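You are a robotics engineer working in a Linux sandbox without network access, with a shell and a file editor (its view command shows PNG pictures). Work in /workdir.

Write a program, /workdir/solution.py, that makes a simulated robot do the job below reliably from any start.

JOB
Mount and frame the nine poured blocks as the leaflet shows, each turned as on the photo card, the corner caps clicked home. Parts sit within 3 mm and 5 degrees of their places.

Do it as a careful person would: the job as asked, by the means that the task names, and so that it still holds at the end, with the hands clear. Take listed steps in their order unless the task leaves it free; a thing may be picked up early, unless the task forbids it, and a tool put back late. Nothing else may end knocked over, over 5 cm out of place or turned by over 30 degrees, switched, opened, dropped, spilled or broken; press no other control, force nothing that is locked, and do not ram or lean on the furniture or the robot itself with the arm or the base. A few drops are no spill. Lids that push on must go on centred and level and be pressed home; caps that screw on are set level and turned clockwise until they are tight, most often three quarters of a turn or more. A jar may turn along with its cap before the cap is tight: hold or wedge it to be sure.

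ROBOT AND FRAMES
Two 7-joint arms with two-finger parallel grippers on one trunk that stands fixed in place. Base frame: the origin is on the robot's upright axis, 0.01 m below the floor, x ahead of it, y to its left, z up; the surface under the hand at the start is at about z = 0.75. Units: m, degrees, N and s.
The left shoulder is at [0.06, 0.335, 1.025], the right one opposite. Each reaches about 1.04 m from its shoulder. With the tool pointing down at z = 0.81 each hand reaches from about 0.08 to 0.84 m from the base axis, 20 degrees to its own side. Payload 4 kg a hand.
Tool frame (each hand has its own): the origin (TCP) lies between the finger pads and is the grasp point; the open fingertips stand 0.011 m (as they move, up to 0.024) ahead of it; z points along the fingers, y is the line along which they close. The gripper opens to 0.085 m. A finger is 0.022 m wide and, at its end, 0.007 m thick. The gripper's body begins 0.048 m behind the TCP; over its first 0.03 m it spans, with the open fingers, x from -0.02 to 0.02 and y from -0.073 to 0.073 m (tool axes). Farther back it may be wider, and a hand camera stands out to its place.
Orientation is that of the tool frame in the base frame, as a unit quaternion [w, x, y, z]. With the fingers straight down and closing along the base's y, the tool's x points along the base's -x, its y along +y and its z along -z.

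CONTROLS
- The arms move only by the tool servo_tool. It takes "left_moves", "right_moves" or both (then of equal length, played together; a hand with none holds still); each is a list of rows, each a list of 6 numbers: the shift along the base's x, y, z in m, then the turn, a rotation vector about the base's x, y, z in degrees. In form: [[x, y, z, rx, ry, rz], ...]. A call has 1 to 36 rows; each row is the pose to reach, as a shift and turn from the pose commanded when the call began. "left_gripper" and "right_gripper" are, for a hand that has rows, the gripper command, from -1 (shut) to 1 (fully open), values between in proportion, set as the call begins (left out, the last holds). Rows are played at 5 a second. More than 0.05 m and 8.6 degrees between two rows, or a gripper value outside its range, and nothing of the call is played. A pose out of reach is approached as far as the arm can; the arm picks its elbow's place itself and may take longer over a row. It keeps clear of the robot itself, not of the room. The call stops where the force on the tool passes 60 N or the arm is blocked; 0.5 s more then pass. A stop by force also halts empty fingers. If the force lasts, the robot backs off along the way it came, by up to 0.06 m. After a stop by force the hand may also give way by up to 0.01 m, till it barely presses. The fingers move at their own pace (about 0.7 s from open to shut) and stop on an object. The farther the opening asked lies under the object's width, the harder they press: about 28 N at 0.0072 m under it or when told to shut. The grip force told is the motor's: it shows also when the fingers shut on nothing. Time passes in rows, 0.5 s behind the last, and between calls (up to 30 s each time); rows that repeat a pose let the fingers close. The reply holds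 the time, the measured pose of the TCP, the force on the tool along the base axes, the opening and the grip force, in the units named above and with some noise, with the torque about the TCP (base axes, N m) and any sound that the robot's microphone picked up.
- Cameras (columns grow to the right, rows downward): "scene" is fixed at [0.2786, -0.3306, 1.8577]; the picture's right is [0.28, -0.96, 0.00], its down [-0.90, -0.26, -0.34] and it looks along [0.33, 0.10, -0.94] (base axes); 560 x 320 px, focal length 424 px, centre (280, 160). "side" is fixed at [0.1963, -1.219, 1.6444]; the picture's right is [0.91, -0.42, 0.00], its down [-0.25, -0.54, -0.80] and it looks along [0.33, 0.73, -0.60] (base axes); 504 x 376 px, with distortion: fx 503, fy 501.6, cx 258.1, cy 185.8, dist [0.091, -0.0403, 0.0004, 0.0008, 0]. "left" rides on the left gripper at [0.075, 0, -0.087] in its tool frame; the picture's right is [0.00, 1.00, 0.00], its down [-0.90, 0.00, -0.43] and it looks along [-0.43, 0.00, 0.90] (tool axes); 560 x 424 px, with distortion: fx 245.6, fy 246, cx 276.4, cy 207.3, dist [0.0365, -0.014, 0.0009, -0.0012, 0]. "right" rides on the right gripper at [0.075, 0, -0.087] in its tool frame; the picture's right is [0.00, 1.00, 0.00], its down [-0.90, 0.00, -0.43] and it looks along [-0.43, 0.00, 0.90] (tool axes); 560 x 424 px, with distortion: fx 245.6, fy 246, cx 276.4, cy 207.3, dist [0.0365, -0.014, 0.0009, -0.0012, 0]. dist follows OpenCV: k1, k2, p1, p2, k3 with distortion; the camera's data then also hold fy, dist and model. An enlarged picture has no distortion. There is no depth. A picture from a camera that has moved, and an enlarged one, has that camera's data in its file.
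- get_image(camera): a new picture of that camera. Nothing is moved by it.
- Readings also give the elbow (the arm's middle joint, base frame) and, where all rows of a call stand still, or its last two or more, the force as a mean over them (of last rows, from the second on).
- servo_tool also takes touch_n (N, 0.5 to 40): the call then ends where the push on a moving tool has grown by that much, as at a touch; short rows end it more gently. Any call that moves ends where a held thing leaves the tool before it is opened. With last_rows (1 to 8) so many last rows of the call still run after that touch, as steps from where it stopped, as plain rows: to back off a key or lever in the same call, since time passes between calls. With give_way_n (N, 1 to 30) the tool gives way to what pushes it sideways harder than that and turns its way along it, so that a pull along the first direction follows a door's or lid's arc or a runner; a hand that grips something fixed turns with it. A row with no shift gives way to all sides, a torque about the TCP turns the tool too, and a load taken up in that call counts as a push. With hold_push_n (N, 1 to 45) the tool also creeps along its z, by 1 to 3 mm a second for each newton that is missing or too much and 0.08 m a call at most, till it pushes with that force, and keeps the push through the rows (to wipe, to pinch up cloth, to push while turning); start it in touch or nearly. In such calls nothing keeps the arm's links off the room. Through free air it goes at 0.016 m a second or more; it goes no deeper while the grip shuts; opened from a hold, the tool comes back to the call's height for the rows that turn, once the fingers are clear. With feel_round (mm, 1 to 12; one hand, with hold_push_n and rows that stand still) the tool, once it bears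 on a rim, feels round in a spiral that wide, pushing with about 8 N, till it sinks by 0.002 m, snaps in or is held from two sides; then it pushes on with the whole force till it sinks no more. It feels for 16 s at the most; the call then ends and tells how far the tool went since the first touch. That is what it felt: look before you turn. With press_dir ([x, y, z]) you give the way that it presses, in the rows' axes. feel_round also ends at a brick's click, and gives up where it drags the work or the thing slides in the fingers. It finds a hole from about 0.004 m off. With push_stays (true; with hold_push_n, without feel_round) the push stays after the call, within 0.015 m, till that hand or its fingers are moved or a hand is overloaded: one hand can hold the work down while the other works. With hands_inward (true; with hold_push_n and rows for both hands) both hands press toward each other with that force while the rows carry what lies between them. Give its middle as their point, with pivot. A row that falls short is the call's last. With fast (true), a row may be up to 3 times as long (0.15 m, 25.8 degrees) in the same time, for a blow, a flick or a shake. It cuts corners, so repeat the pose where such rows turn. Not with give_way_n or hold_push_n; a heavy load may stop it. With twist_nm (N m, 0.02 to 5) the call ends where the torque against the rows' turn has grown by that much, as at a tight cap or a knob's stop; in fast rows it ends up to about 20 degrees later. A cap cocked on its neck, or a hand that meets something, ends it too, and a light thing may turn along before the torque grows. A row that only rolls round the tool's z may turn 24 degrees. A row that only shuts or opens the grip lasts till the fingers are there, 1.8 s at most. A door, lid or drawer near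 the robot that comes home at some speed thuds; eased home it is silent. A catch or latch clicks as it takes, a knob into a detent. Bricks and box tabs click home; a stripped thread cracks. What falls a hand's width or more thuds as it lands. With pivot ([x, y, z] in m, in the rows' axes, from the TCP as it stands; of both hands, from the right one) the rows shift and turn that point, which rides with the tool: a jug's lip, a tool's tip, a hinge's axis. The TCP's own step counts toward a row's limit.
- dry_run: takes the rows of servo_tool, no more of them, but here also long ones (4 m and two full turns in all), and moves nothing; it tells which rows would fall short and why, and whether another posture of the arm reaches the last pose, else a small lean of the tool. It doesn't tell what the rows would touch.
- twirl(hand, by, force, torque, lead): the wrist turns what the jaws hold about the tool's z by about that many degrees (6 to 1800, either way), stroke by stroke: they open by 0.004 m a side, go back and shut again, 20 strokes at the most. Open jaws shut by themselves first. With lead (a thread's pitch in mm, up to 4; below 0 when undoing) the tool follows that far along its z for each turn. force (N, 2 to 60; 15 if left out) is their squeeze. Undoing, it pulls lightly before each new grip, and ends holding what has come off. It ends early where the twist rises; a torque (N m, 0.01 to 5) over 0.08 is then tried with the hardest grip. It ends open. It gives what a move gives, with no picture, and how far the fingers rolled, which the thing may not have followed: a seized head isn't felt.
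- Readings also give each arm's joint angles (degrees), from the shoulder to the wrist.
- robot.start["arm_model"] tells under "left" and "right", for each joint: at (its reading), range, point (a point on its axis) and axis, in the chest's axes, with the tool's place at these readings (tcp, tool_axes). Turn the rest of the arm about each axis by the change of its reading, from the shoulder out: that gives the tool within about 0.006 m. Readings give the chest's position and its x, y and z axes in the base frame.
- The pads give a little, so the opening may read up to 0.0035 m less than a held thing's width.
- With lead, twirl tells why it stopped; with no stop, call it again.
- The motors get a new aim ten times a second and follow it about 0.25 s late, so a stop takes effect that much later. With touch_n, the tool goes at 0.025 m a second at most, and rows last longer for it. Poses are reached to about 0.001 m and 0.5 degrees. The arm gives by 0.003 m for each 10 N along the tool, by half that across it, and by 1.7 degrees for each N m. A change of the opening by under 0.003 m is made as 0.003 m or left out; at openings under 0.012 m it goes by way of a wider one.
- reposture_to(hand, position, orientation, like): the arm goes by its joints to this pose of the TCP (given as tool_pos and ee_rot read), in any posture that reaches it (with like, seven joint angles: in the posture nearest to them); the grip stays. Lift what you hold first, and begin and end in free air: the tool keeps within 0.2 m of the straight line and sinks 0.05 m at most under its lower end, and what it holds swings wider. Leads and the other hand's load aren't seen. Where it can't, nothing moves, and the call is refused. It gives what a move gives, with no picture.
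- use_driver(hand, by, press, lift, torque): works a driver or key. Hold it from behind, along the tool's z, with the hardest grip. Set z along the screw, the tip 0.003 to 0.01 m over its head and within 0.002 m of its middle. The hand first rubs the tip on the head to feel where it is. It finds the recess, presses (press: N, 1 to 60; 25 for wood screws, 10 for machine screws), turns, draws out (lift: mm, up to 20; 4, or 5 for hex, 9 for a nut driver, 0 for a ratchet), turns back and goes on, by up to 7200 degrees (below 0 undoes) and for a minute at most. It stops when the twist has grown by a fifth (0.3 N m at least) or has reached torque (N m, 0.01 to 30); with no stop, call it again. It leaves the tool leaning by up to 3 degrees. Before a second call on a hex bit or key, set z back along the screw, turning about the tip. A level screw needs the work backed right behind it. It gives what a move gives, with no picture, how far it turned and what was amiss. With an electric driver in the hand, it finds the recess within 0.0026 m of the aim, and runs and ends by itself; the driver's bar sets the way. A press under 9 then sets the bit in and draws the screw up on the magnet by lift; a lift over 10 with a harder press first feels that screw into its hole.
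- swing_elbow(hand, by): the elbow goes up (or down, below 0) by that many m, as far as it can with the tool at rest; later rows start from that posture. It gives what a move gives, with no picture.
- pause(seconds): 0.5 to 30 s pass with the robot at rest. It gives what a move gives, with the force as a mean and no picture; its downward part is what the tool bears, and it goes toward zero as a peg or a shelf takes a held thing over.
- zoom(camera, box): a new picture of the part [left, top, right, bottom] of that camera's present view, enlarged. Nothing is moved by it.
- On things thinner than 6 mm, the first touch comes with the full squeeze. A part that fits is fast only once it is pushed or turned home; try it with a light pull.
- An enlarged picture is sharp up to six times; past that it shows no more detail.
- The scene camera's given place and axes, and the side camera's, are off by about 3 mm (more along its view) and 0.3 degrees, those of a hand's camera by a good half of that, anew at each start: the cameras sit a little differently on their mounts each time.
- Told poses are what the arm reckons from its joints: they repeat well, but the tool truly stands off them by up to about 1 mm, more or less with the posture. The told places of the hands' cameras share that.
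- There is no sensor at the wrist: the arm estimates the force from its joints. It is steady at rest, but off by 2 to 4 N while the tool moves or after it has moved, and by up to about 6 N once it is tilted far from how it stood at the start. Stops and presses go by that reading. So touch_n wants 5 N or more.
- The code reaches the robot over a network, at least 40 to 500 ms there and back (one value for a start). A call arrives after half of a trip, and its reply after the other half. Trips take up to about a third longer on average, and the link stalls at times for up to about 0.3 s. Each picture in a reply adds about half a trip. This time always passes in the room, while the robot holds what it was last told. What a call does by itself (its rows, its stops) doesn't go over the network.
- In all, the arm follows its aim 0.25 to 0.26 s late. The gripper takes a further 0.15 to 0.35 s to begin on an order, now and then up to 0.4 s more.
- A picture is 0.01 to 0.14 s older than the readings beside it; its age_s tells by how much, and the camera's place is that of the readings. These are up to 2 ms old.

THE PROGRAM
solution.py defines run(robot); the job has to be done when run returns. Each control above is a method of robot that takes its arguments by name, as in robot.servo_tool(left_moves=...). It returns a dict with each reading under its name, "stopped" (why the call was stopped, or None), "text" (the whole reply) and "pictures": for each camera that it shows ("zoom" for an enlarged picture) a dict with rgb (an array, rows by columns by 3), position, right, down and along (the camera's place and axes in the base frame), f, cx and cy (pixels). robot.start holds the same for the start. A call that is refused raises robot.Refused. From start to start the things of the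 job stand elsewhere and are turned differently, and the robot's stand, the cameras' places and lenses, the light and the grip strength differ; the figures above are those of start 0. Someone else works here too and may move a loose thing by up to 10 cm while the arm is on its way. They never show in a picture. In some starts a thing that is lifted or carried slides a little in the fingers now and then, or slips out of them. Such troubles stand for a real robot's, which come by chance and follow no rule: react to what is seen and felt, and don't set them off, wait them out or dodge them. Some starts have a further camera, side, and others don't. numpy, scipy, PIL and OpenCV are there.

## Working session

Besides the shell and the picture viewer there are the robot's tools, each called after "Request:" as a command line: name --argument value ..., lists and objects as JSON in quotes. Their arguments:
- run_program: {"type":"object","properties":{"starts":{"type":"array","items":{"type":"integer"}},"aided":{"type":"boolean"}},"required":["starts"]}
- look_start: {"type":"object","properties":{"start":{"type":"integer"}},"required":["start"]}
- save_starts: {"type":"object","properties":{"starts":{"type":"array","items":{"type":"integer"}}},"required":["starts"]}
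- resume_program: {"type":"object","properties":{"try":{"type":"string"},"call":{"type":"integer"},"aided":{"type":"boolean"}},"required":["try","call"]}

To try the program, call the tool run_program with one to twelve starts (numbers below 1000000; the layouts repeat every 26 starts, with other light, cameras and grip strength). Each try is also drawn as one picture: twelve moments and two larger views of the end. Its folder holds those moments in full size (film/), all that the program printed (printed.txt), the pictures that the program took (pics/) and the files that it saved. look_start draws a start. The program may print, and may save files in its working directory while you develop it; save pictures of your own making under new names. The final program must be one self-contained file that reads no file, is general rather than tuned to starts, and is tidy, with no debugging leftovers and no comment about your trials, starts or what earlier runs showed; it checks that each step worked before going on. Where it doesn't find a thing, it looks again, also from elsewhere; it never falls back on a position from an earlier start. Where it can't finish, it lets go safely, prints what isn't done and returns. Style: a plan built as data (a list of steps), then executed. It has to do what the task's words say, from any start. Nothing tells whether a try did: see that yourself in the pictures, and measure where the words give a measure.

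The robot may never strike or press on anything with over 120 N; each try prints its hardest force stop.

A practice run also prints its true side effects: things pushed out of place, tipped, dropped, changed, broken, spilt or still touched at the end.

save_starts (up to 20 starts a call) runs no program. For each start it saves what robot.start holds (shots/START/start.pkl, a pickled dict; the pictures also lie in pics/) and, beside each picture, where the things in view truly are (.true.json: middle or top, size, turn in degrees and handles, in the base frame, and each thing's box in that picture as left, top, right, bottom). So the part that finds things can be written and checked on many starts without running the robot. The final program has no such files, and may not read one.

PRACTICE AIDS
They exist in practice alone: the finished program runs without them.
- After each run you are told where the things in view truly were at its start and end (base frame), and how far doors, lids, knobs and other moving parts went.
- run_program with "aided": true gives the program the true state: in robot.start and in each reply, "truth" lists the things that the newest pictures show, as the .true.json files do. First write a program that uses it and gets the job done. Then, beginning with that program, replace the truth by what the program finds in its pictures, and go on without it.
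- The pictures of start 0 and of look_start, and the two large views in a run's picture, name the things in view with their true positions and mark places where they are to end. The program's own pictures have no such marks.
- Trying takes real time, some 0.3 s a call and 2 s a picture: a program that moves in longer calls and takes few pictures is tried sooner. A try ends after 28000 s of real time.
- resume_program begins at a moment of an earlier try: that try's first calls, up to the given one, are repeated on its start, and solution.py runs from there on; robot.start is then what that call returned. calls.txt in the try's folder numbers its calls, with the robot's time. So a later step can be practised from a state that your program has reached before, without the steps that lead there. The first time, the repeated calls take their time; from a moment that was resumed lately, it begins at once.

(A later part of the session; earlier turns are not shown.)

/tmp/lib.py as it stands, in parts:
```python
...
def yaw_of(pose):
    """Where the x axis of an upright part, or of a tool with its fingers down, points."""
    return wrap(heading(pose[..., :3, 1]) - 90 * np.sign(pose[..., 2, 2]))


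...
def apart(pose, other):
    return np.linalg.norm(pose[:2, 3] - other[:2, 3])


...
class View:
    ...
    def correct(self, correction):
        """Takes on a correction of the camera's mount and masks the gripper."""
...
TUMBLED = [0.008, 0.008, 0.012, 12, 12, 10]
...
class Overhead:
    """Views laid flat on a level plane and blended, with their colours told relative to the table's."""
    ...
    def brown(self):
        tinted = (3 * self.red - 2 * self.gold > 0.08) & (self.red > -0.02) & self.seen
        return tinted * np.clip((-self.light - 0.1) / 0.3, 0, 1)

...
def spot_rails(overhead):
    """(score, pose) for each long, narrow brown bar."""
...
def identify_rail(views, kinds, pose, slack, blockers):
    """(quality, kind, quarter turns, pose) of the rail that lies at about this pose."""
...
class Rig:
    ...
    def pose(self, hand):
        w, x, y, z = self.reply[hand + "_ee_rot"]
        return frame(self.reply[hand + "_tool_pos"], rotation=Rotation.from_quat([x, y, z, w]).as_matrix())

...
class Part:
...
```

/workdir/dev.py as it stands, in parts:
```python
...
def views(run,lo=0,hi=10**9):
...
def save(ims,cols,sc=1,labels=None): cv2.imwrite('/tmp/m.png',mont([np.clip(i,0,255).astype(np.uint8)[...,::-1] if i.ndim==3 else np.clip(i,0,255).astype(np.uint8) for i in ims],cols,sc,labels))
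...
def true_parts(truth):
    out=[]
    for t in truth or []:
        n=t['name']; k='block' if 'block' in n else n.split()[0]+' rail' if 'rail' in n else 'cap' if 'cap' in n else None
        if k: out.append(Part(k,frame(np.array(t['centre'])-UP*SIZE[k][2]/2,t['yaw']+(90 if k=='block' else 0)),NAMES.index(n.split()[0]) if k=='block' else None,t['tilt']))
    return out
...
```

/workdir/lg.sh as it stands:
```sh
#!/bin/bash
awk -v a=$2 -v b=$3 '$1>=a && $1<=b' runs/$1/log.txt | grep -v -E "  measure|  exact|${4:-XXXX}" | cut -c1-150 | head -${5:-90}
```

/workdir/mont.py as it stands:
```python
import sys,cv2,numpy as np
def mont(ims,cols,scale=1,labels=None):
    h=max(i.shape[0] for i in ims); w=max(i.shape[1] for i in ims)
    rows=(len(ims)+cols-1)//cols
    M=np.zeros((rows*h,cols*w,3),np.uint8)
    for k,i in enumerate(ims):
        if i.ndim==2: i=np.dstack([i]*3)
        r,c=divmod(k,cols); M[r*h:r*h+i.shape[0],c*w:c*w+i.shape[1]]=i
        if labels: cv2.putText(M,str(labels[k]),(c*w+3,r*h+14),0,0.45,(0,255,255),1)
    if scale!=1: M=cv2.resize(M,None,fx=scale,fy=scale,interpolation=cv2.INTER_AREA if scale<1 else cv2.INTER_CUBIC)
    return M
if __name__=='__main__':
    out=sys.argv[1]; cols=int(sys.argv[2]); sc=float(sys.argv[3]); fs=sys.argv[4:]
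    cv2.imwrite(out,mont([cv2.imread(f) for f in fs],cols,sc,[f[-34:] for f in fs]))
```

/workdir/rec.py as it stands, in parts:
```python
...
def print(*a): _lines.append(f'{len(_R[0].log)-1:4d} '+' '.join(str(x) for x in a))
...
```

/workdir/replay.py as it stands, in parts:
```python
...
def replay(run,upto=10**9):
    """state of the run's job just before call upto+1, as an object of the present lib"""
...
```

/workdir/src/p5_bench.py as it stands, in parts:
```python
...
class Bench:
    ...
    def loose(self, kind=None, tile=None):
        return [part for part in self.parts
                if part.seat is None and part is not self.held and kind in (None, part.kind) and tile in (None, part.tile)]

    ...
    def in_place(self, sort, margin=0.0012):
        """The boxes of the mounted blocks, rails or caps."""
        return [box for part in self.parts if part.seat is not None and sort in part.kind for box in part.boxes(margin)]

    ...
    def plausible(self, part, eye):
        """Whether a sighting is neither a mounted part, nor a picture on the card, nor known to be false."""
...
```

Request:
run_program --starts '[231,232,233,234,235,236,237,238]' --aided true

```text
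start 231: the program ran to its end; ended at 2159 s after 926 calls; force stops 0; side effects: none; picture: runs/029_start231/film.png
truly, at the start (base frame, m): backing board middle [0.633, 0.069, 0.755], turned -88.0 degrees; purple poured block middle [0.769, -0.344, 0.746], turned 59.0 degrees; pink poured block middle [0.73, -0.236, 0.746], turned -103.0 degrees; red poured block middle [0.773, -0.119, 0.746], turned 134.0 degrees; blue poured block middle [0.463, -0.115, 0.746], turned -80.0 degrees; white poured block middle [0.595, -0.108, 0.746], turned -168.0 degrees; orange poured block middle [0.595, -0.222, 0.746], turned 119.0 degrees; teal poured block middle [0.372, -0.147, 0.746], turned 78.0 degrees; green poured block middle [0.548, -0.351, 0.746], turned -176.0 degrees; yellow poured block middle [0.675, -0.41, 0.746], turned -76.0 degrees; long frame rail middle [0.61, 0.236, 0.744], turned 3.0 degrees; short frame rail middle [0.636, 0.275, 0.744], turned 3.0 degrees; long frame rail middle [0.627, 0.321, 0.744], turned -1.0 degrees; short frame rail middle [0.54, 0.382, 0.744], turned -1.0 degrees; corner cap middle [0.69, 0.394, 0.743], turned -147.0 degrees; corner cap middle [0.464, 0.331, 0.743], turned -64.0 degrees
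truly, at the end (base frame, m): backing board middle [0.633, 0.069, 0.755], turned -89.0 degrees; purple poured block middle [0.682, 0.133, 0.757], turned -89.0 degrees; pink poured block middle [0.683, 0.07, 0.757], turned -89.0 degrees; red poured block middle [0.685, 0.008, 0.757], turned -89.0 degrees; blue poured block middle [0.62, 0.132, 0.757], turned -89.0 degrees; white poured block middle [0.622, 0.069, 0.757], turned -89.0 degrees; orange poured block middle [0.622, 0.007, 0.757], turned -90.0 degrees; teal poured block middle [0.558, 0.13, 0.757], turned -89.0 degrees; green poured block middle [0.559, 0.067, 0.757], turned -88.0 degrees; yellow poured block middle [0.561, 0.006, 0.757], turned -89.0 degrees; long frame rail middle [0.624, -0.039, 0.759], turned 1.0 degrees; short frame rail middle [0.74, 0.071, 0.759], turned 91.0 degrees; long frame rail middle [0.619, 0.177, 0.759], turned 1.0 degrees; short frame rail middle [0.503, 0.067, 0.759], turned -89.0 degrees; corner cap middle [0.501, 0.175, 0.772], turned -160.0 degrees; corner cap middle [0.737, 0.179, 0.772], turned -111.0 degrees
middle block: it slipped out of the fingers
 210 middle left block: it slipped out of the fingers
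 284 bottom left block: it slipped out of the fingers
 299 bottom left block: it slipped out of the fingers
 377 left rail: it slipped out of the fingers
 408 left rail: it slipped out of the fingers
 430 left rail: it slipped out of the fingers
 507 right rail: it slipped out of the fingers
 558 right rail: it slipped out of the fingers
 589 right rail: it slipped out of the fingers
 718 top left cap: it slipped out of the fingers
 723 top left cap: it lies another way round
 740 top left cap: it lies another way round
 752 top left cap: it slipped out of the fingers
 757 top left cap: it lies another way round
 774 top left cap: it lies another way round
 786 top left cap: it slipped out of the fingers
 805 top left cap: it slipped out of the fingers
 926 The picture is mounted and framed.

start 232: the program ran to its end; ended at 2277 s after 900 calls; force stops 0; side effects: none; picture: runs/029_start232/film.png
truly, at the start (base frame, m): backing board middle [0.615, -0.108, 0.754], turned -96.0 degrees; purple poured block middle [0.375, -0.192, 0.745], turned -16.0 degrees; pink poured block middle [0.33, -0.383, 0.745], turned -172.0 degrees; red poured block middle [0.498, -0.338, 0.745], turned -100.0 degrees; blue poured block middle [0.682, -0.415, 0.745], turned -24.0 degrees; white poured block middle [0.586, -0.419, 0.745], turned 18.0 degrees; orange poured block middle [0.682, -0.317, 0.745], turned -149.0 degrees; teal poured block middle [0.475, -0.423, 0.745], turned 18.0 degrees; green poured block middle [0.685, -0.55, 0.745], turned -97.0 degrees; yellow poured block middle [0.598, -0.56, 0.745], turned 163.0 degrees; long frame rail middle [0.58, 0.069, 0.743], turned -1.0 degrees; short frame rail middle [0.5, 0.146, 0.743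], turned -6.0 degrees; long frame rail middle [0.606, 0.29, 0.743], turned 10.0 degrees; short frame rail middle [0.557, 0.202, 0.743], turned 2.0 degrees; corner cap middle [0.706, 0.16, 0.742], turned 7.0 degrees; corner cap middle [0.409, -0.037, 0.742], turned -36.0 degrees
truly, at the end (base frame, m): backing board middle [0.615, -0.108, 0.754], turned -96.0 degrees; purple poured block middle [0.672, -0.051, 0.756], turned -96.0 degrees; pink poured block middle [0.666, -0.112, 0.756], turned -96.0 degrees; red poured block middle [0.66, -0.174, 0.756], turned -96.0 degrees; blue poured block middle [0.61, -0.045, 0.756], turned -96.0 degrees; white poured block middle [0.604, -0.106, 0.756], turned -96.0 degrees; orange poured block middle [0.598, -0.168, 0.756], turned -96.0 degrees; teal poured block middle [0.549, -0.038, 0.756], turned -96.0 degrees; green poured block middle [0.543, -0.1, 0.756], turned -96.0 degrees; yellow poured block middle [0.536, -0.161, 0.756], turned -96.0 degrees; long frame rail middle [0.615, 0.001, 0.758], turned -6.0 degrees; short frame rail middle [0.722, -0.118, 0.758], turned -96.0 degrees; long frame rail middle [0.593, -0.214, 0.758], turned 174.0 degrees; short frame rail middle [0.419, -0.091, 0.748], turned -96.0 degrees; corner cap middle [0.706, 0.16, 0.742], turned 7.0 degrees; corner cap middle [0.408, -0.037, 0.742], turned -36.0 degrees
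tom middle block: it slipped out of the fingers
 267 bottom middle block: it slipped out of the fingers
 287 bottom middle block: it slipped out of the fingers
 327 bottom right block: it slipped out of the fingers
 419 top rail: it slipped out of the fingers
 445 top rail: it slipped out of the fingers
 458 top rail: it slipped out of the fingers
 529 bottom rail: it slipped out of the fingers
 573 bottom rail: it slipped out of the fingers
 599 bottom rail: it slipped out of the fingers
 627 bottom rail: it slipped out of the fingers
 644 bottom rail: it slipped out of the fingers
 691 bottom rail: it slipped out of the fingers
 772 bottom rail: it slipped out of the fingers
 795 bottom rail: the fingers met something
 818 bottom rail: the fingers met something
 828 bottom rail: it can't be taken
 830 bottom rail: it can't be taken
 838 bottom rail: it can't be taken
 900 GAVE UP: here

start 233: the program ran to its end; ended at 1834 s after 861 calls; force stops 0; side effects: none; picture: runs/029_start233/film.png
truly, at the start (base frame, m): backing board middle [0.653, -0.132, 0.749], turned -102.0 degrees; purple poured block middle [0.611, -0.473, 0.74], turned 85.0 degrees; pink poured block middle [0.73, -0.547, 0.74], turned -5.0 degrees; red poured block middle [0.62, -0.581, 0.74], turned -104.0 degrees; blue poured block middle [0.678, -0.409, 0.74], turned 48.0 degrees; white poured block middle [0.457, -0.422, 0.74], turned 150.0 degrees; orange poured block middle [0.651, -0.327, 0.74], turned -119.0 degrees; teal poured block middle [0.423, -0.203, 0.74], turned 135.0 degrees; green poured block middle [0.772, -0.336, 0.74], turned 72.0 degrees; yellow poured block middle [0.503, -0.54, 0.74], turned -142.0 degrees; long frame rail middle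 [0.694, 0.028, 0.738], turned -7.0 degrees; short frame rail middle [0.702, 0.069, 0.738], turned -9.0 degrees; long frame rail middle [0.738, 0.29, 0.738], turned 5.0 degrees; short frame rail middle [0.749, 0.137, 0.738], turned -23.0 degrees; corner cap middle [0.453, 0.034, 0.737], turned -18.0 degrees; corner cap middle [0.552, 0.171, 0.737], turned 142.0 degrees
truly, at the end (base frame, m): backing board middle [0.653, -0.133, 0.749], turned -102.0 degrees; purple poured block middle [0.716, -0.083, 0.751], turned -102.0 degrees; pink poured block middle [0.702, -0.143, 0.751], turned -103.0 degrees; red poured block middle [0.69, -0.204, 0.751], turned -102.0 degrees; blue poured block middle [0.655, -0.07, 0.751], turned -102.0 degrees; white poured block middle [0.643, -0.13, 0.751], turned -102.0 degrees; orange poured block middle [0.63, -0.191, 0.751], turned -102.0 degrees; teal poured block middle [0.594, -0.056, 0.751], turned -101.0 degrees; green poured block middle [0.582, -0.116, 0.751], turned -102.0 degrees; yellow poured block middle [0.569, -0.178, 0.751], turned -102.0 degrees; long frame rail middle [0.619, -0.236, 0.753], turned -12.0 degrees; short frame rail middle [0.758, -0.155, 0.753], turned 78.0 degrees; long frame rail middle [0.665, -0.025, 0.753], turned -12.0 degrees; short frame rail middle [0.527, -0.106, 0.753], turned -102.0 degrees; corner cap middle [0.78, -0.049, 0.766], turned 9.0 degrees; corner cap middle [0.735, -0.261, 0.766], turned 97.0 degrees
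  90 top left block: it slipped out of the fingers
 105 top left block: it slipped out of the fingers
 112 top left block: it isn't where it was
 118 top left block: it isn't where it was
 138 top left block: it slipped out of the fingers
 179 top middle block: it slipped out of the fingers
 216 top right block: it slipped out of the fingers
 279 middle middle block: it slipped out of the fingers
 393 left rail: it slipped out of the fingers
 417 left rail: it slipped out of the fingers
 464 right rail: it slipped out of the fingers
 499 right rail: it slipped out of the fingers
 512 right rail: it slipped out of the fingers
 767 bottom left cap: it slipped out of the fingers
 814 bottom right cap: it slipped out of the fingers
 830 bottom right cap: it slipped out of the fingers
 861 The picture is mounted and framed.

start 234: the program ran to its end; ended at 1213 s after 468 calls; force stops 0; side effects: none; picture: runs/029_start234/film.png
truly, at the start (base frame, m): backing board middle [0.519, -0.177, 0.763], turned 86.0 degrees; purple poured block middle [0.61, -0.53, 0.754], turned -1.0 degrees; pink poured block middle [0.773, -0.561, 0.754], turned 131.0 degrees; red poured block middle [0.476, -0.534, 0.754], turned 49.0 degrees; blue poured block middle [0.795, -0.428, 0.754], turned -161.0 degrees; white poured block middle [0.692, -0.442, 0.754], turned 78.0 degrees; orange poured block middle [0.737, -0.143, 0.754], turned -115.0 degrees; teal poured block middle [0.567, -0.446, 0.754], turned -105.0 degrees; green poured block middle [0.783, -0.241, 0.754], turned 161.0 degrees; yellow poured block middle [0.434, -0.349, 0.754], turned -166.0 degrees; long frame rail middle [0.64, 0.013, 0.752], turned 176.0 degrees; short frame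 rail middle [0.673, 0.052, 0.752], turned -1.0 degrees; long frame rail middle [0.698, 0.101, 0.752], turned -8.0 degrees; short frame rail middle [0.801, 0.169, 0.752], turned 3.0 degrees; corner cap middle [0.568, 0.303, 0.751], turned 42.0 degrees; corner cap middle [0.767, 0.293, 0.751], turned 167.0 degrees
truly, at the end (base frame, m): backing board middle [0.541, -0.117, 0.763], turned 87.0 degrees; purple poured block middle [0.488, -0.176, 0.765], turned 87.0 degrees; pink poured block middle [0.491, -0.115, 0.765], turned 87.0 degrees; red poured block middle [0.494, -0.053, 0.765], turned 87.0 degrees; blue poured block middle [0.55, -0.18, 0.765], turned 87.0 degrees; white poured block middle [0.539, -0.122, 0.769], turned 90.0 degrees; orange poured block middle [0.737, -0.143, 0.754], turned -115.0 degrees; teal poured block middle [0.567, -0.446, 0.754], turned -105.0 degrees; green poured block middle [0.783, -0.241, 0.754], turned 161.0 degrees; yellow poured block middle [0.434, -0.349, 0.754], turned -166.0 degrees; long frame rail middle [0.64, 0.013, 0.752], turned 176.0 degrees; short frame rail middle [0.673, 0.052, 0.752], turned -1.0 degrees; long frame rail middle [0.698, 0.101, 0.752], turned -8.0 degrees; short frame rail middle [0.801, 0.169, 0.752], turned 3.0 degrees; corner cap middle [0.568, 0.303, 0.751], turned 42.0 degrees; corner cap middle [0.767, 0.293, 0.751], turned 167.0 degrees
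ers
 376 middle middle block: it slipped out of the fingers
 389 middle middle block: it can't be taken
 395 middle middle block: it can't be taken
 401 middle middle block: it can't be taken
 407 middle middle block: it can't be taken
 413 middle middle block: it can't be taken
 419 middle middle block: it can't be taken
 425 middle middle block: it can't be taken
 431 middle middle block: it can't be taken
 437 middle middle block: it can't be taken
 443 middle middle block: it can't be taken
 449 middle middle block: it can't be taken
 455 middle middle block: it can't be taken
 461 middle middle block: it can't be taken
 467 middle middle block: it can't be taken
 468 Not done: middle middle block; middle right block; bottom left block; bottom middle block; bottom right block; left rail; right rail; top rail; bottom rail; top left cap; top right cap; bottom left cap; bottom right cap

start 235: the program ran to its end; ended at 1565 s after 750 calls; force stops 0; side effects: none; picture: runs/029_start235/film.png
truly, at the start (base frame, m): backing board middle [0.55, -0.131, 0.763], turned -93.0 degrees; purple poured block middle [0.555, -0.443, 0.754], turned -97.0 degrees; pink poured block middle [0.626, -0.511, 0.754], turned -177.0 degrees; red poured block middle [0.489, -0.318, 0.754], turned 74.0 degrees; blue poured block middle [0.645, -0.398, 0.754], turned -171.0 degrees; white poured block middle [0.354, -0.447, 0.754], turned 173.0 degrees; orange poured block middle [0.591, -0.317, 0.754], turned -118.0 degrees; teal poured block middle [0.607, -0.584, 0.754], turned -75.0 degrees; green poured block middle [0.733, -0.321, 0.754], turned 159.0 degrees; yellow poured block middle [0.497, -0.549, 0.754], turned -146.0 degrees; long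 frame rail middle [0.53, 0.049, 0.752], turned -170.0 degrees; short frame rail middle [0.547, 0.139, 0.752], turned -173.0 degrees; long frame rail middle [0.484, 0.32, 0.752], turned 168.0 degrees; short frame rail middle [0.615, 0.212, 0.752], turned -11.0 degrees; corner cap middle [0.305, 0.077, 0.751], turned -98.0 degrees; corner cap middle [0.756, 0.059, 0.751], turned -101.0 degrees
truly, at the end (base frame, m): backing board middle [0.55, -0.131, 0.763], turned -93.0 degrees; purple poured block middle [0.604, -0.071, 0.765], turned -93.0 degrees; pink poured block middle [0.601, -0.134, 0.765], turned -93.0 degrees; red poured block middle [0.598, -0.196, 0.765], turned -92.0 degrees; blue poured block middle [0.542, -0.068, 0.765], turned -92.0 degrees; white poured block middle [0.54, -0.13, 0.765], turned -93.0 degrees; orange poured block middle [0.536, -0.193, 0.765], turned -92.0 degrees; teal poured block middle [0.48, -0.066, 0.765], turned -93.0 degrees; green poured block middle [0.477, -0.127, 0.765], turned -93.0 degrees; yellow poured block middle [0.474, -0.189, 0.765], turned -93.0 degrees; long frame rail middle [0.544, -0.023, 0.767], turned 177.0 degrees; short frame rail middle [0.657, -0.136, 0.767], turned -93.0 degrees; long frame rail middle [0.534, -0.239, 0.767], turned -3.0 degrees; short frame rail middle [0.421, -0.125, 0.767], turned -93.0 degrees; corner cap middle [0.652, -0.244, 0.78], turned -147.0 degrees; corner cap middle [0.662, -0.028, 0.78], turned -99.0 degrees
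 112 top middle block: it slipped out of the fingers
 119 top middle block: it isn't where it was
 133 top middle block: it sits badly in the fingers
 173 top right block: it slipped out of the fingers
 301 bottom right block: it slipped out of the fingers
 327 bottom right block: it slipped out of the fingers
 349 bottom right block: it slipped out of the fingers
 375 bottom right block: it slipped out of the fingers
 441 right rail: it slipped out of the fingers
 488 top rail: it slipped out of the fingers
 562 top left cap: it slipped out of the fingers
 661 bottom right cap: it slipped out of the fingers
 676 bottom right cap: it slipped out of the fingers
 691 bottom right cap: it slipped out of the fingers
 711 bottom right cap: it slipped out of the fingers
 750 The picture is mounted and framed.

start 236: the program ran to its end; ended at 1346 s after 519 calls; force stops 0; side effects: none; picture: runs/029_start236/film.png
truly, at the start (base frame, m): backing board middle [0.679, -0.014, 0.754], turned -87.0 degrees; purple poured block middle [0.687, -0.359, 0.745], turned -179.0 degrees; pink poured block middle [0.839, -0.405, 0.745], turned 22.0 degrees; red poured block middle [0.61, -0.367, 0.745], turned -73.0 degrees; blue poured block middle [0.77, -0.215, 0.745], turned -171.0 degrees; white poured block middle [0.674, -0.189, 0.745], turned 28.0 degrees; orange poured block middle [0.666, -0.474, 0.745], turned -80.0 degrees; teal poured block middle [0.761, -0.38, 0.745], turned 39.0 degrees; green poured block middle [0.458, -0.323, 0.745], turned 68.0 degrees; yellow poured block middle [0.481, -0.166, 0.745], turned 88.0 degrees; long frame rail middle [0.624, 0.149, 0.743], turned 6.0 degrees; short frame rail middle [0.659,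 0.193, 0.743], turned 5.0 degrees; long frame rail middle [0.786, 0.289, 0.743], turned -167.0 degrees; short frame rail middle [0.79, 0.463, 0.743], turned -163.0 degrees; corner cap middle [0.596, 0.399, 0.742], turned 40.0 degrees; corner cap middle [0.803, 0.21, 0.742], turned 97.0 degrees
truly, at the end (base frame, m): backing board middle [0.656, -0.016, 0.754], turned -87.0 degrees; purple poured block middle [0.704, 0.048, 0.756], turned -87.0 degrees; pink poured block middle [0.707, -0.013, 0.756], turned -87.0 degrees; red poured block middle [0.71, -0.075, 0.756], turned -87.0 degrees; blue poured block middle [0.641, 0.044, 0.756], turned -87.0 degrees; white poured block middle [0.644, -0.016, 0.756], turned -87.0 degrees; orange poured block middle [0.648, -0.079, 0.756], turned -87.0 degrees; teal poured block middle [0.579, 0.041, 0.756], turned -87.0 degrees; green poured block middle [0.582, -0.02, 0.756], turned -86.0 degrees; yellow poured block middle [0.586, -0.082, 0.756], turned -87.0 degrees; long frame rail middle [0.638, 0.111, 0.743], turned 2.0 degrees; short frame rail middle [0.659, 0.193, 0.743], turned 5.0 degrees; long frame rail middle [0.639, 0.091, 0.758], turned -177.0 degrees; short frame rail middle [0.79, 0.463, 0.743], turned -163.0 degrees; corner cap middle [0.596, 0.399, 0.742], turned 40.0 degrees; corner cap middle [0.803, 0.21, 0.742], turned 97.0 degrees
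 107 top left block: it slipped out of the fingers
 159 top middle block: it slipped out of the fingers
 202 top right block: it slipped out of the fingers
 293 bottom left block: it slipped out of the fingers
 352 bottom right block: it slipped out of the fingers
 368 bottom right block: it slipped out of the fingers
 434 left rail: it slipped out of the fingers
 519 GAVE UP: here

start 237: the program ran to its end; ended at 1688 s after 612 calls; force stops 0; side effects: none; picture: runs/029_start237/film.png
truly, at the start (base frame, m): backing board middle [0.632, -0.131, 0.75], turned -92.0 degrees; purple poured block middle [0.672, -0.43, 0.741], turned 111.0 degrees; pink poured block middle [0.639, -0.564, 0.741], turned -82.0 degrees; red poured block middle [0.381, -0.247, 0.741], turned -57.0 degrees; blue poured block middle [0.716, -0.521, 0.741], turned 8.0 degrees; white poured block middle [0.555, -0.542, 0.741], turned -4.0 degrees; orange poured block middle [0.616, -0.325, 0.741], turned -170.0 degrees; teal poured block middle [0.485, -0.491, 0.741], turned -61.0 degrees; green poured block middle [0.695, -0.338, 0.741], turned 21.0 degrees; yellow poured block middle [0.49, -0.368, 0.741], turned -75.0 degrees; long frame rail middle [0.669, 0.035, 0.739], turned -12.0 degrees; short frame rail middle [0.532, 0.297, 0.739], turned 11.0 degrees; long frame rail middle [0.688, 0.116, 0.739], turned 180.0 degrees; short frame rail middle [0.609, 0.204, 0.739], turned -6.0 degrees; corner cap middle [0.407, 0.048, 0.738], turned -99.0 degrees; corner cap middle [0.401, -0.089, 0.738], turned 126.0 degrees
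truly, at the end (base frame, m): backing board middle [0.579, -0.13, 0.75], turned -86.0 degrees; purple poured block middle [0.626, -0.064, 0.752], turned -86.0 degrees; pink poured block middle [0.63, -0.126, 0.752], turned -87.0 degrees; red poured block middle [0.634, -0.189, 0.752], turned -86.0 degrees; blue poured block middle [0.564, -0.07, 0.752], turned -86.0 degrees; white poured block middle [0.568, -0.131, 0.752], turned -87.0 degrees; orange poured block middle [0.572, -0.192, 0.752], turned -86.0 degrees; teal poured block middle [0.502, -0.072, 0.752], turned -87.0 degrees; green poured block middle [0.506, -0.134, 0.752], turned -86.0 degrees; yellow poured block middle [0.51, -0.196, 0.752], turned -86.0 degrees; long frame rail middle [0.562, -0.023, 0.754], turned 3.0 degrees; short frame rail middle [0.532, 0.297, 0.739], turned 11.0 degrees; long frame rail middle [0.595, -0.013, 0.768], turned 110.0 degrees; short frame rail middle [0.609, 0.204, 0.739], turned -6.0 degrees; corner cap middle [0.407, 0.048, 0.738], turned -99.0 degrees; corner cap middle [0.401, -0.089, 0.738], turned 126.0 degrees
  62 calibrate the right camera: the board isn't where it was
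 111 top left block: it slipped out of the fingers
 253 bottom left block: it slipped out of the fingers
 358 right rail: it slipped out of the fingers
 410 right rail: it slipped out of the fingers
 458 right rail: it slipped out of the fingers
 551 right rail: it slipped out of the fingers
 612 GAVE UP: here

start 238: the program ran to its end; ended at 1306 s after 523 calls; force stops 0; side effects: none; picture: runs/029_start238/film.png
truly, at the start (base frame, m): backing board middle [0.638, -0.033, 0.761], turned -86.0 degrees; purple poured block middle [0.607, -0.49, 0.752], turned 178.0 degrees; pink poured block middle [0.727, -0.39, 0.752], turned -4.0 degrees; red poured block middle [0.433, -0.235, 0.752], turned 69.0 degrees; blue poured block middle [0.703, -0.2, 0.752], turned -119.0 degrees; white poured block middle [0.565, -0.356, 0.752], turned 85.0 degrees; orange poured block middle [0.599, -0.224, 0.752], turned -98.0 degrees; teal poured block middle [0.685, -0.298, 0.752], turned 57.0 degrees; green poured block middle [0.654, -0.415, 0.752], turned 100.0 degrees; yellow poured block middle [0.526, -0.226, 0.752], turned -82.0 degrees; long frame rail middle [0.409, -0.031, 0.75], turned -90.0 degrees; short frame rail middle [0.613, 0.2, 0.75], turned -10.0 degrees; long frame rail middle [0.76, 0.447, 0.75], turned -89.0 degrees; short frame rail middle [0.595, 0.287, 0.75], turned 16.0 degrees; corner cap middle [0.507, 0.367, 0.749], turned 83.0 degrees; corner cap middle [0.542, 0.132, 0.749], turned 18.0 degrees
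truly, at the end (base frame, m): backing board middle [0.637, -0.033, 0.761], turned -86.0 degrees; purple poured block middle [0.684, 0.033, 0.763], turned -86.0 degrees; pink poured block middle [0.687, -0.029, 0.763], turned -85.0 degrees; red poured block middle [0.692, -0.091, 0.763], turned -86.0 degrees; blue poured block middle [0.622, 0.028, 0.763], turned -86.0 degrees; white poured block middle [0.625, -0.033, 0.763], turned -86.0 degrees; orange poured block middle [0.631, -0.095, 0.763], turned -86.0 degrees; teal poured block middle [0.56, 0.023, 0.763], turned -86.0 degrees; green poured block middle [0.564, -0.038, 0.763], turned -86.0 degrees; yellow poured block middle [0.569, -0.1, 0.763], turned -86.0 degrees; long frame rail middle [0.618, 0.074, 0.765], turned 4.0 degrees; short frame rail middle [0.726, -0.027, 0.772], turned 96.0 degrees; long frame rail middle [0.634, -0.142, 0.765], turned -176.0 degrees; short frame rail middle [0.686, 0.048, 0.779], turned 81.0 degrees; corner cap middle [0.542, 0.132, 0.749], turned 18.0 degrees; corner cap middle [0.47, 0.12, 0.749], turned 151.0 degrees
  90 top left block: it slipped out of the fingers
 116 top left block: it slipped out of the fingers
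 145 top left block: it slipped out of the fingers
 232 middle left block: it slipped out of the fingers
 349 bottom right block: it slipped out of the fingers
 442 top rail: it slipped out of the fingers
 464 top rail: it slipped out of the fingers
 523 GAVE UP: here
```

```bash
cd /workdir && ./lg.sh 029_start232 765 900 "align|held" 40; ./lg.sh 029_start234 370 396 "align|held" 20; ./lg.sh 029_start236 430 520 "align|held" 24; ./lg.sh 029_start237 545 612 "align|held" 14;  ./lg.sh 029_start238 438 523 "align|held" 24; cat reseek.py
```

```text
 771   INJECT short rail [ 0.469 -0.102  0.817] 10
 772 bottom rail: it slipped out of the fingers
 772 bottom rail 1804.2
 781    askew [(0.81, 0, [0.414, -0.091, 0.007], 48)]
 781   route inf right [  0.438  -0.067   0.762  99.35  -13.321  49.594] 0.0 seat
 789    askew [(0.79, 0, [0.414, -0.091, 0.007], 48)]
 789   route inf right [  0.438  -0.067   0.763  99.384 -13.158  49.569] 0.0 seat
 789    aside 4.7431268174656545 4.2743639053254405 0.023 [-0.06269968  0.          0.03291334]
 793    confirm 0 0.95 147 [ -0.5  -0.6  -0.1 -24.6  -3.5  -1.5]
 795 bottom rail: the fingers met something
 797 bottom rail 1895.6
 805    askew [(0.78, 0, [0.414, -0.092, 0.007], 47)]
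 805   route inf right [  0.437  -0.068   0.763  99.259 -13.6    49.049] 0.0 seat
 813    askew [(0.79, 0, [0.414, -0.092, 0.007], 48)]
 813   route inf right [  0.437  -0.068   0.763  99.327 -13.533  49.387] 0.0 seat
 813    aside 4.440131160994424 3.5020679012345672 0.023 [-0.0719196   0.          0.03092366]
 816    confirm 0 0.95 149 [  0.5  -0.6  -0.2 -23.3  -7.7   2.1]
 818 bottom rail: the fingers met something
 820 bottom rail 1993.3
 828    askew [(0.47, 2, [0.176, 0.056, -0.003], 37)]
 828    aside inf 0.0 0.0 [0.02648251 0.         0.02876284]
 828 bottom rail: it can't be taken
 828 bottom rail 2009.3
 830    aside inf 0.0 0.0 [0.02648251 0.         0.02876284]
 830 bottom rail: it can't be taken
 830 bottom rail 2042.0
 838    aside inf 0.0 0.0 [0.02648251 0.         0.02876284]
 838 bottom rail: it can't be taken
 838 bottom rail 2058.1
 846    askew []
 875    askew []
 900    askew []
 900 GAVE UP: here
 375   INJECT block [ 0.521 -0.116  0.815] 2
 376 middle middle block: it slipped out of the fingers
 376 middle middle block 976.3
 383   route inf right [  0.538  -0.121   0.783 179.734 -20.844   0.125] 0.0 seat
 389   route inf right [  0.538  -0.12    0.782 179.768 -20.758   0.05 ] 0.0 seat
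 389 middle middle block: it can't be taken
 389 middle middle block 1006.0
 389   route inf right [  0.538  -0.12    0.782 179.768 -20.758   0.05 ] 0.0 seat
 395   route inf right [  0.539  -0.12    0.782 179.734 -20.749   0.04 ] 0.0 seat
 395 middle middle block: it can't be taken
 395 middle middle block 1021.0
 395   route inf right [  0.539  -0.12    0.782 179.734 -20.749   0.04 ] 0.0 seat
 433   INJECT long rail [0.665 0.11  0.816] 8
 434 left rail: it slipped out of the fingers
 434 left rail 1116.1
 437   route 1.4 left [ 0.803  0.292  0.765 13.436 14.951 -0.014] 0.034 seat
 440    confirm 0 0.86 84 [ 0.9  0.8  0.  -0.5 -2.2 -0.9]
 443    grip 0.018 26.1 [ 0.2 -0.  -0.2  2.3 -1.  -2.9]
 447    board True 0.88 144 [-0.1 -0.1  0.1 -0.   0.   1. ]
 457    down 0.0 -0.4 [-0.7  1.1  3.7]
 461    sits 0.78 74 [ 0.3 -0.7  0.  -0.4 -3.9  2. ]
 461 right rail 1164.0
 461   route inf right [  0.675   0.113   0.766   2.51  -20.022  -0.019] 0.0 seat
 469    askew []
 494    askew []
 519    askew []
 519 GAVE UP: here
 550   INJECT long rail [0.582 0.014 0.809] 5
 551 right rail: it slipped out of the fingers
 551 right rail 1453.9
 560    askew []
 587    askew []
 612    askew []
 612 GAVE UP: here
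 441   INJECT short rail [0.724 0.001 0.824] -10
 442 top rail: it slipped out of the fingers
 442 top rail 1014.4
 451    askew []
 451   route 1.8 left [  0.621   0.295   0.772  16.201 -20.009  -0.017] 0.034 seat
 454    confirm 0 0.79 147 [-0.1 -0.3  0.1 -0.3  0.6  0.5]
 457    grip 0.0182 27.2 [-0.2 -0.3  0.  -1.  -2.7  2.2]
 463   INJECT short rail [0.692 0.074 0.818] -9
 464 top rail: it slipped out of the fingers
 464 top rail 1092.3
 473    askew []
 498    askew []
 523    askew []
 523 GAVE UP: here
from replay import *
import time
def reseek(run,first,kind,tile=None,at=None):
    j=replay('runs/'+run,first-1)
    V=views('runs/'+run,first,first+20)[:4]
    for v in V: v.correct(j.rig.correction[v.hand])
    it=iter(V); j.look_at=lambda *a,**k:None; j.use=lambda h:None; j.rig.view=lambda h:next(it)
    lost=[p for p in j.loose(kind,tile) if not p.quality][0]
    t=time.time(); j.seek(lost); print(run,first,round(time.time()-t),'s',[(p.tile,round(p.quality,2),p.flat,p.turned,p.pose[:3,3]-UP*j.table) for p in j.loose(kind,tile)])
    return j,V
if __name__=='__main__':
    a=sys.argv; reseek(a[1],int(a[2]),a[3],int(a[4]) if len(a)>4 else None)
```

```bash
cd /workdir && python3 - <<'E'
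from dev import *
ims=[];lab=[]
for run,cs in (('029_start232',(775,792,822)),('029_start234',(379,381,383)),('029_start236',(437,463,465)),('029_start237',(554,556,558)),('029_start238',(445,467,469))):
    for c in cs:
        v=views('runs/'+run,c,c+2)[0]; ims.append(v.rgb); lab.append(f'{run[-3:]} {v.call}')
save(ims,3,1,lab)
E
```

```text
(no output)
```

View /tmp/m.png

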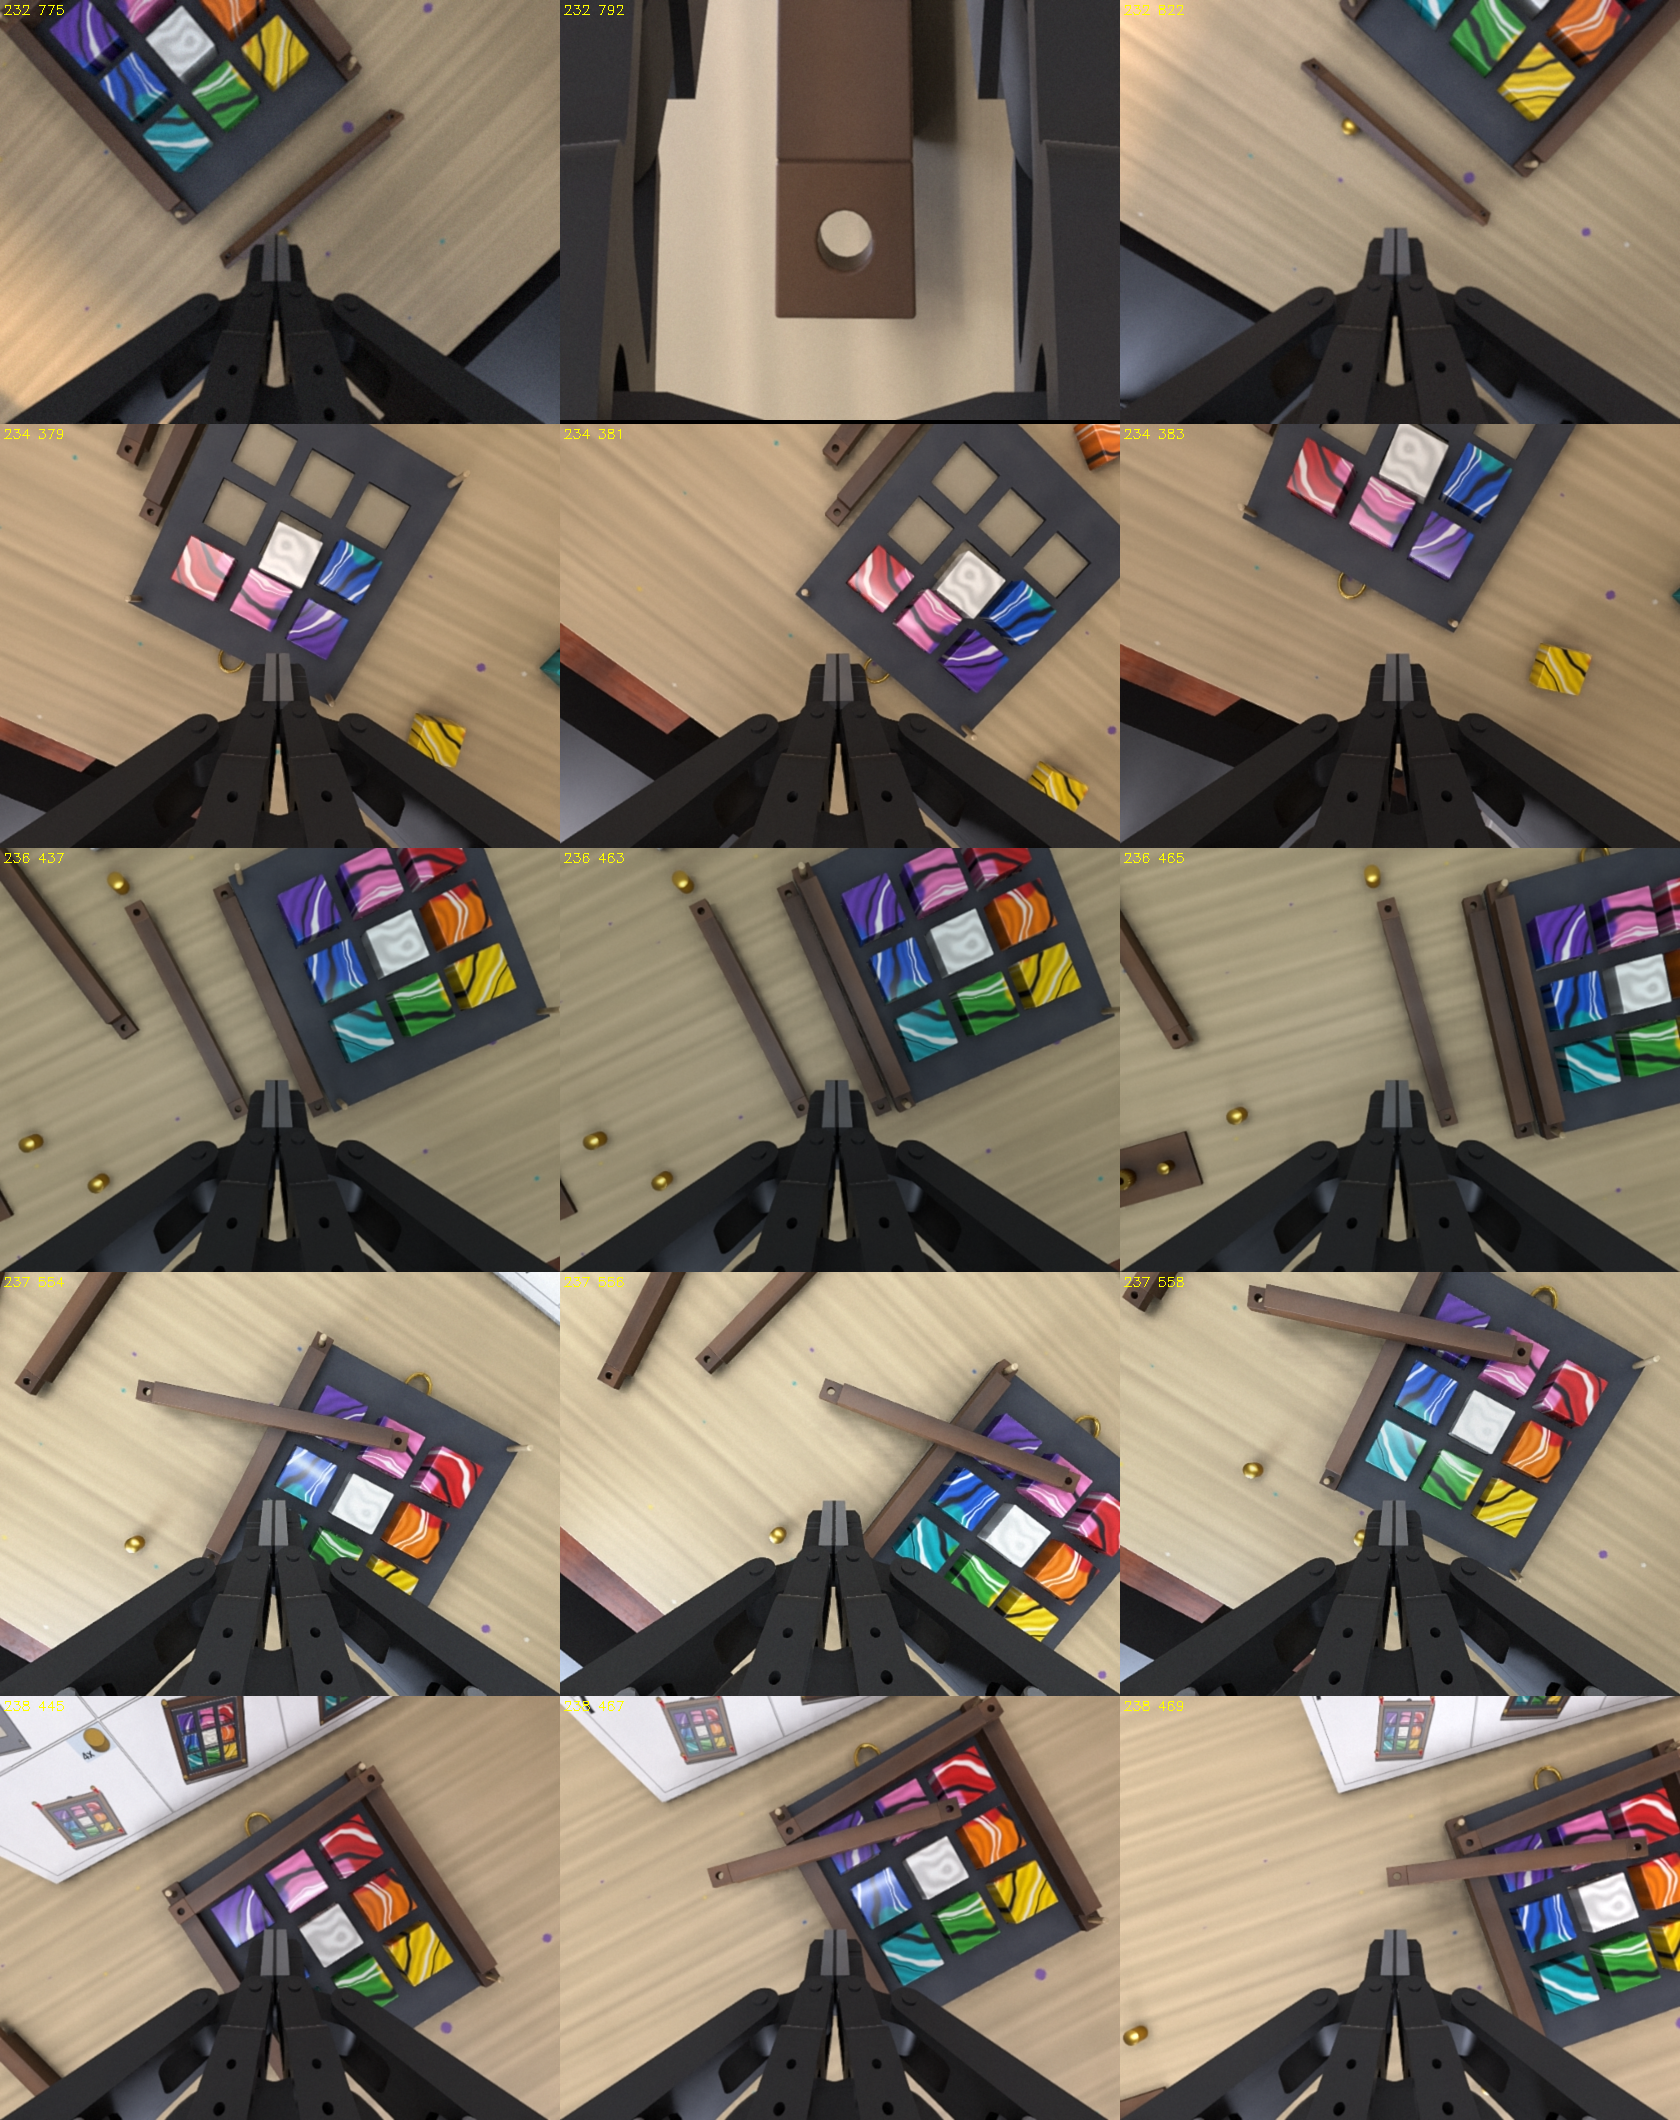

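```bash
cd /workdir && cat > t26.py <<'E'
from replay import *
CASES=[('029_start236',462,'long rail'),('029_start237',553,'long rail'),('029_start238',444,'short rail'),('029_start238',466,'short rail'),('029_start232',774,'short rail')]
def get(run,first):
    j=replay('runs/'+run,first-1)
    V=views('runs/'+run,first,first+20)[:4]
    for v in V: v.correct(j.rig.correction[v.hand])
    return j,V
if __name__=='__main__':
  ims=[]
  for run,first,kind in CASES[:4]:
    j,V=get(run,first)
    T=[p for p in true_parts(V[0].truth) if p.kind==kind]
    lost=[p for p in j.loose(kind) if not p.quality] or j.loose(kind)
    t=min(T,key=lambda p:apart(p.pose,lost[0].pose))
    rise=t.pose[2,3]-j.table
    o=Overhead(V,j.table+rise+0.0065,centre=lost[0].pose[:3,3],radius=.26)
    print(run,first,'true',t.pose[:3,3],round(yaw_of(t.pose)),'tilt',t.quality,'rise',round(rise,3),[(round(float(s),2),p[:2,3]) for s,p in spot_rails(o)])
    q=identify_rail(V,[kind],t.pose,TUMBLED,j.in_place('block')); print('   ',q[:3],q[3][:3,3],j.plausible(Part(kind,q[3],flat=False),V[0].eye))
    ims+=[o.colours,np.dstack([o.brown()*255]*3)]
  save(ims,4,1.6)
E
time python3 t26.py
```

```text
Still running in the background as job /tmp/bash_jobs.1000/342e133d696b (pid 9868).
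```

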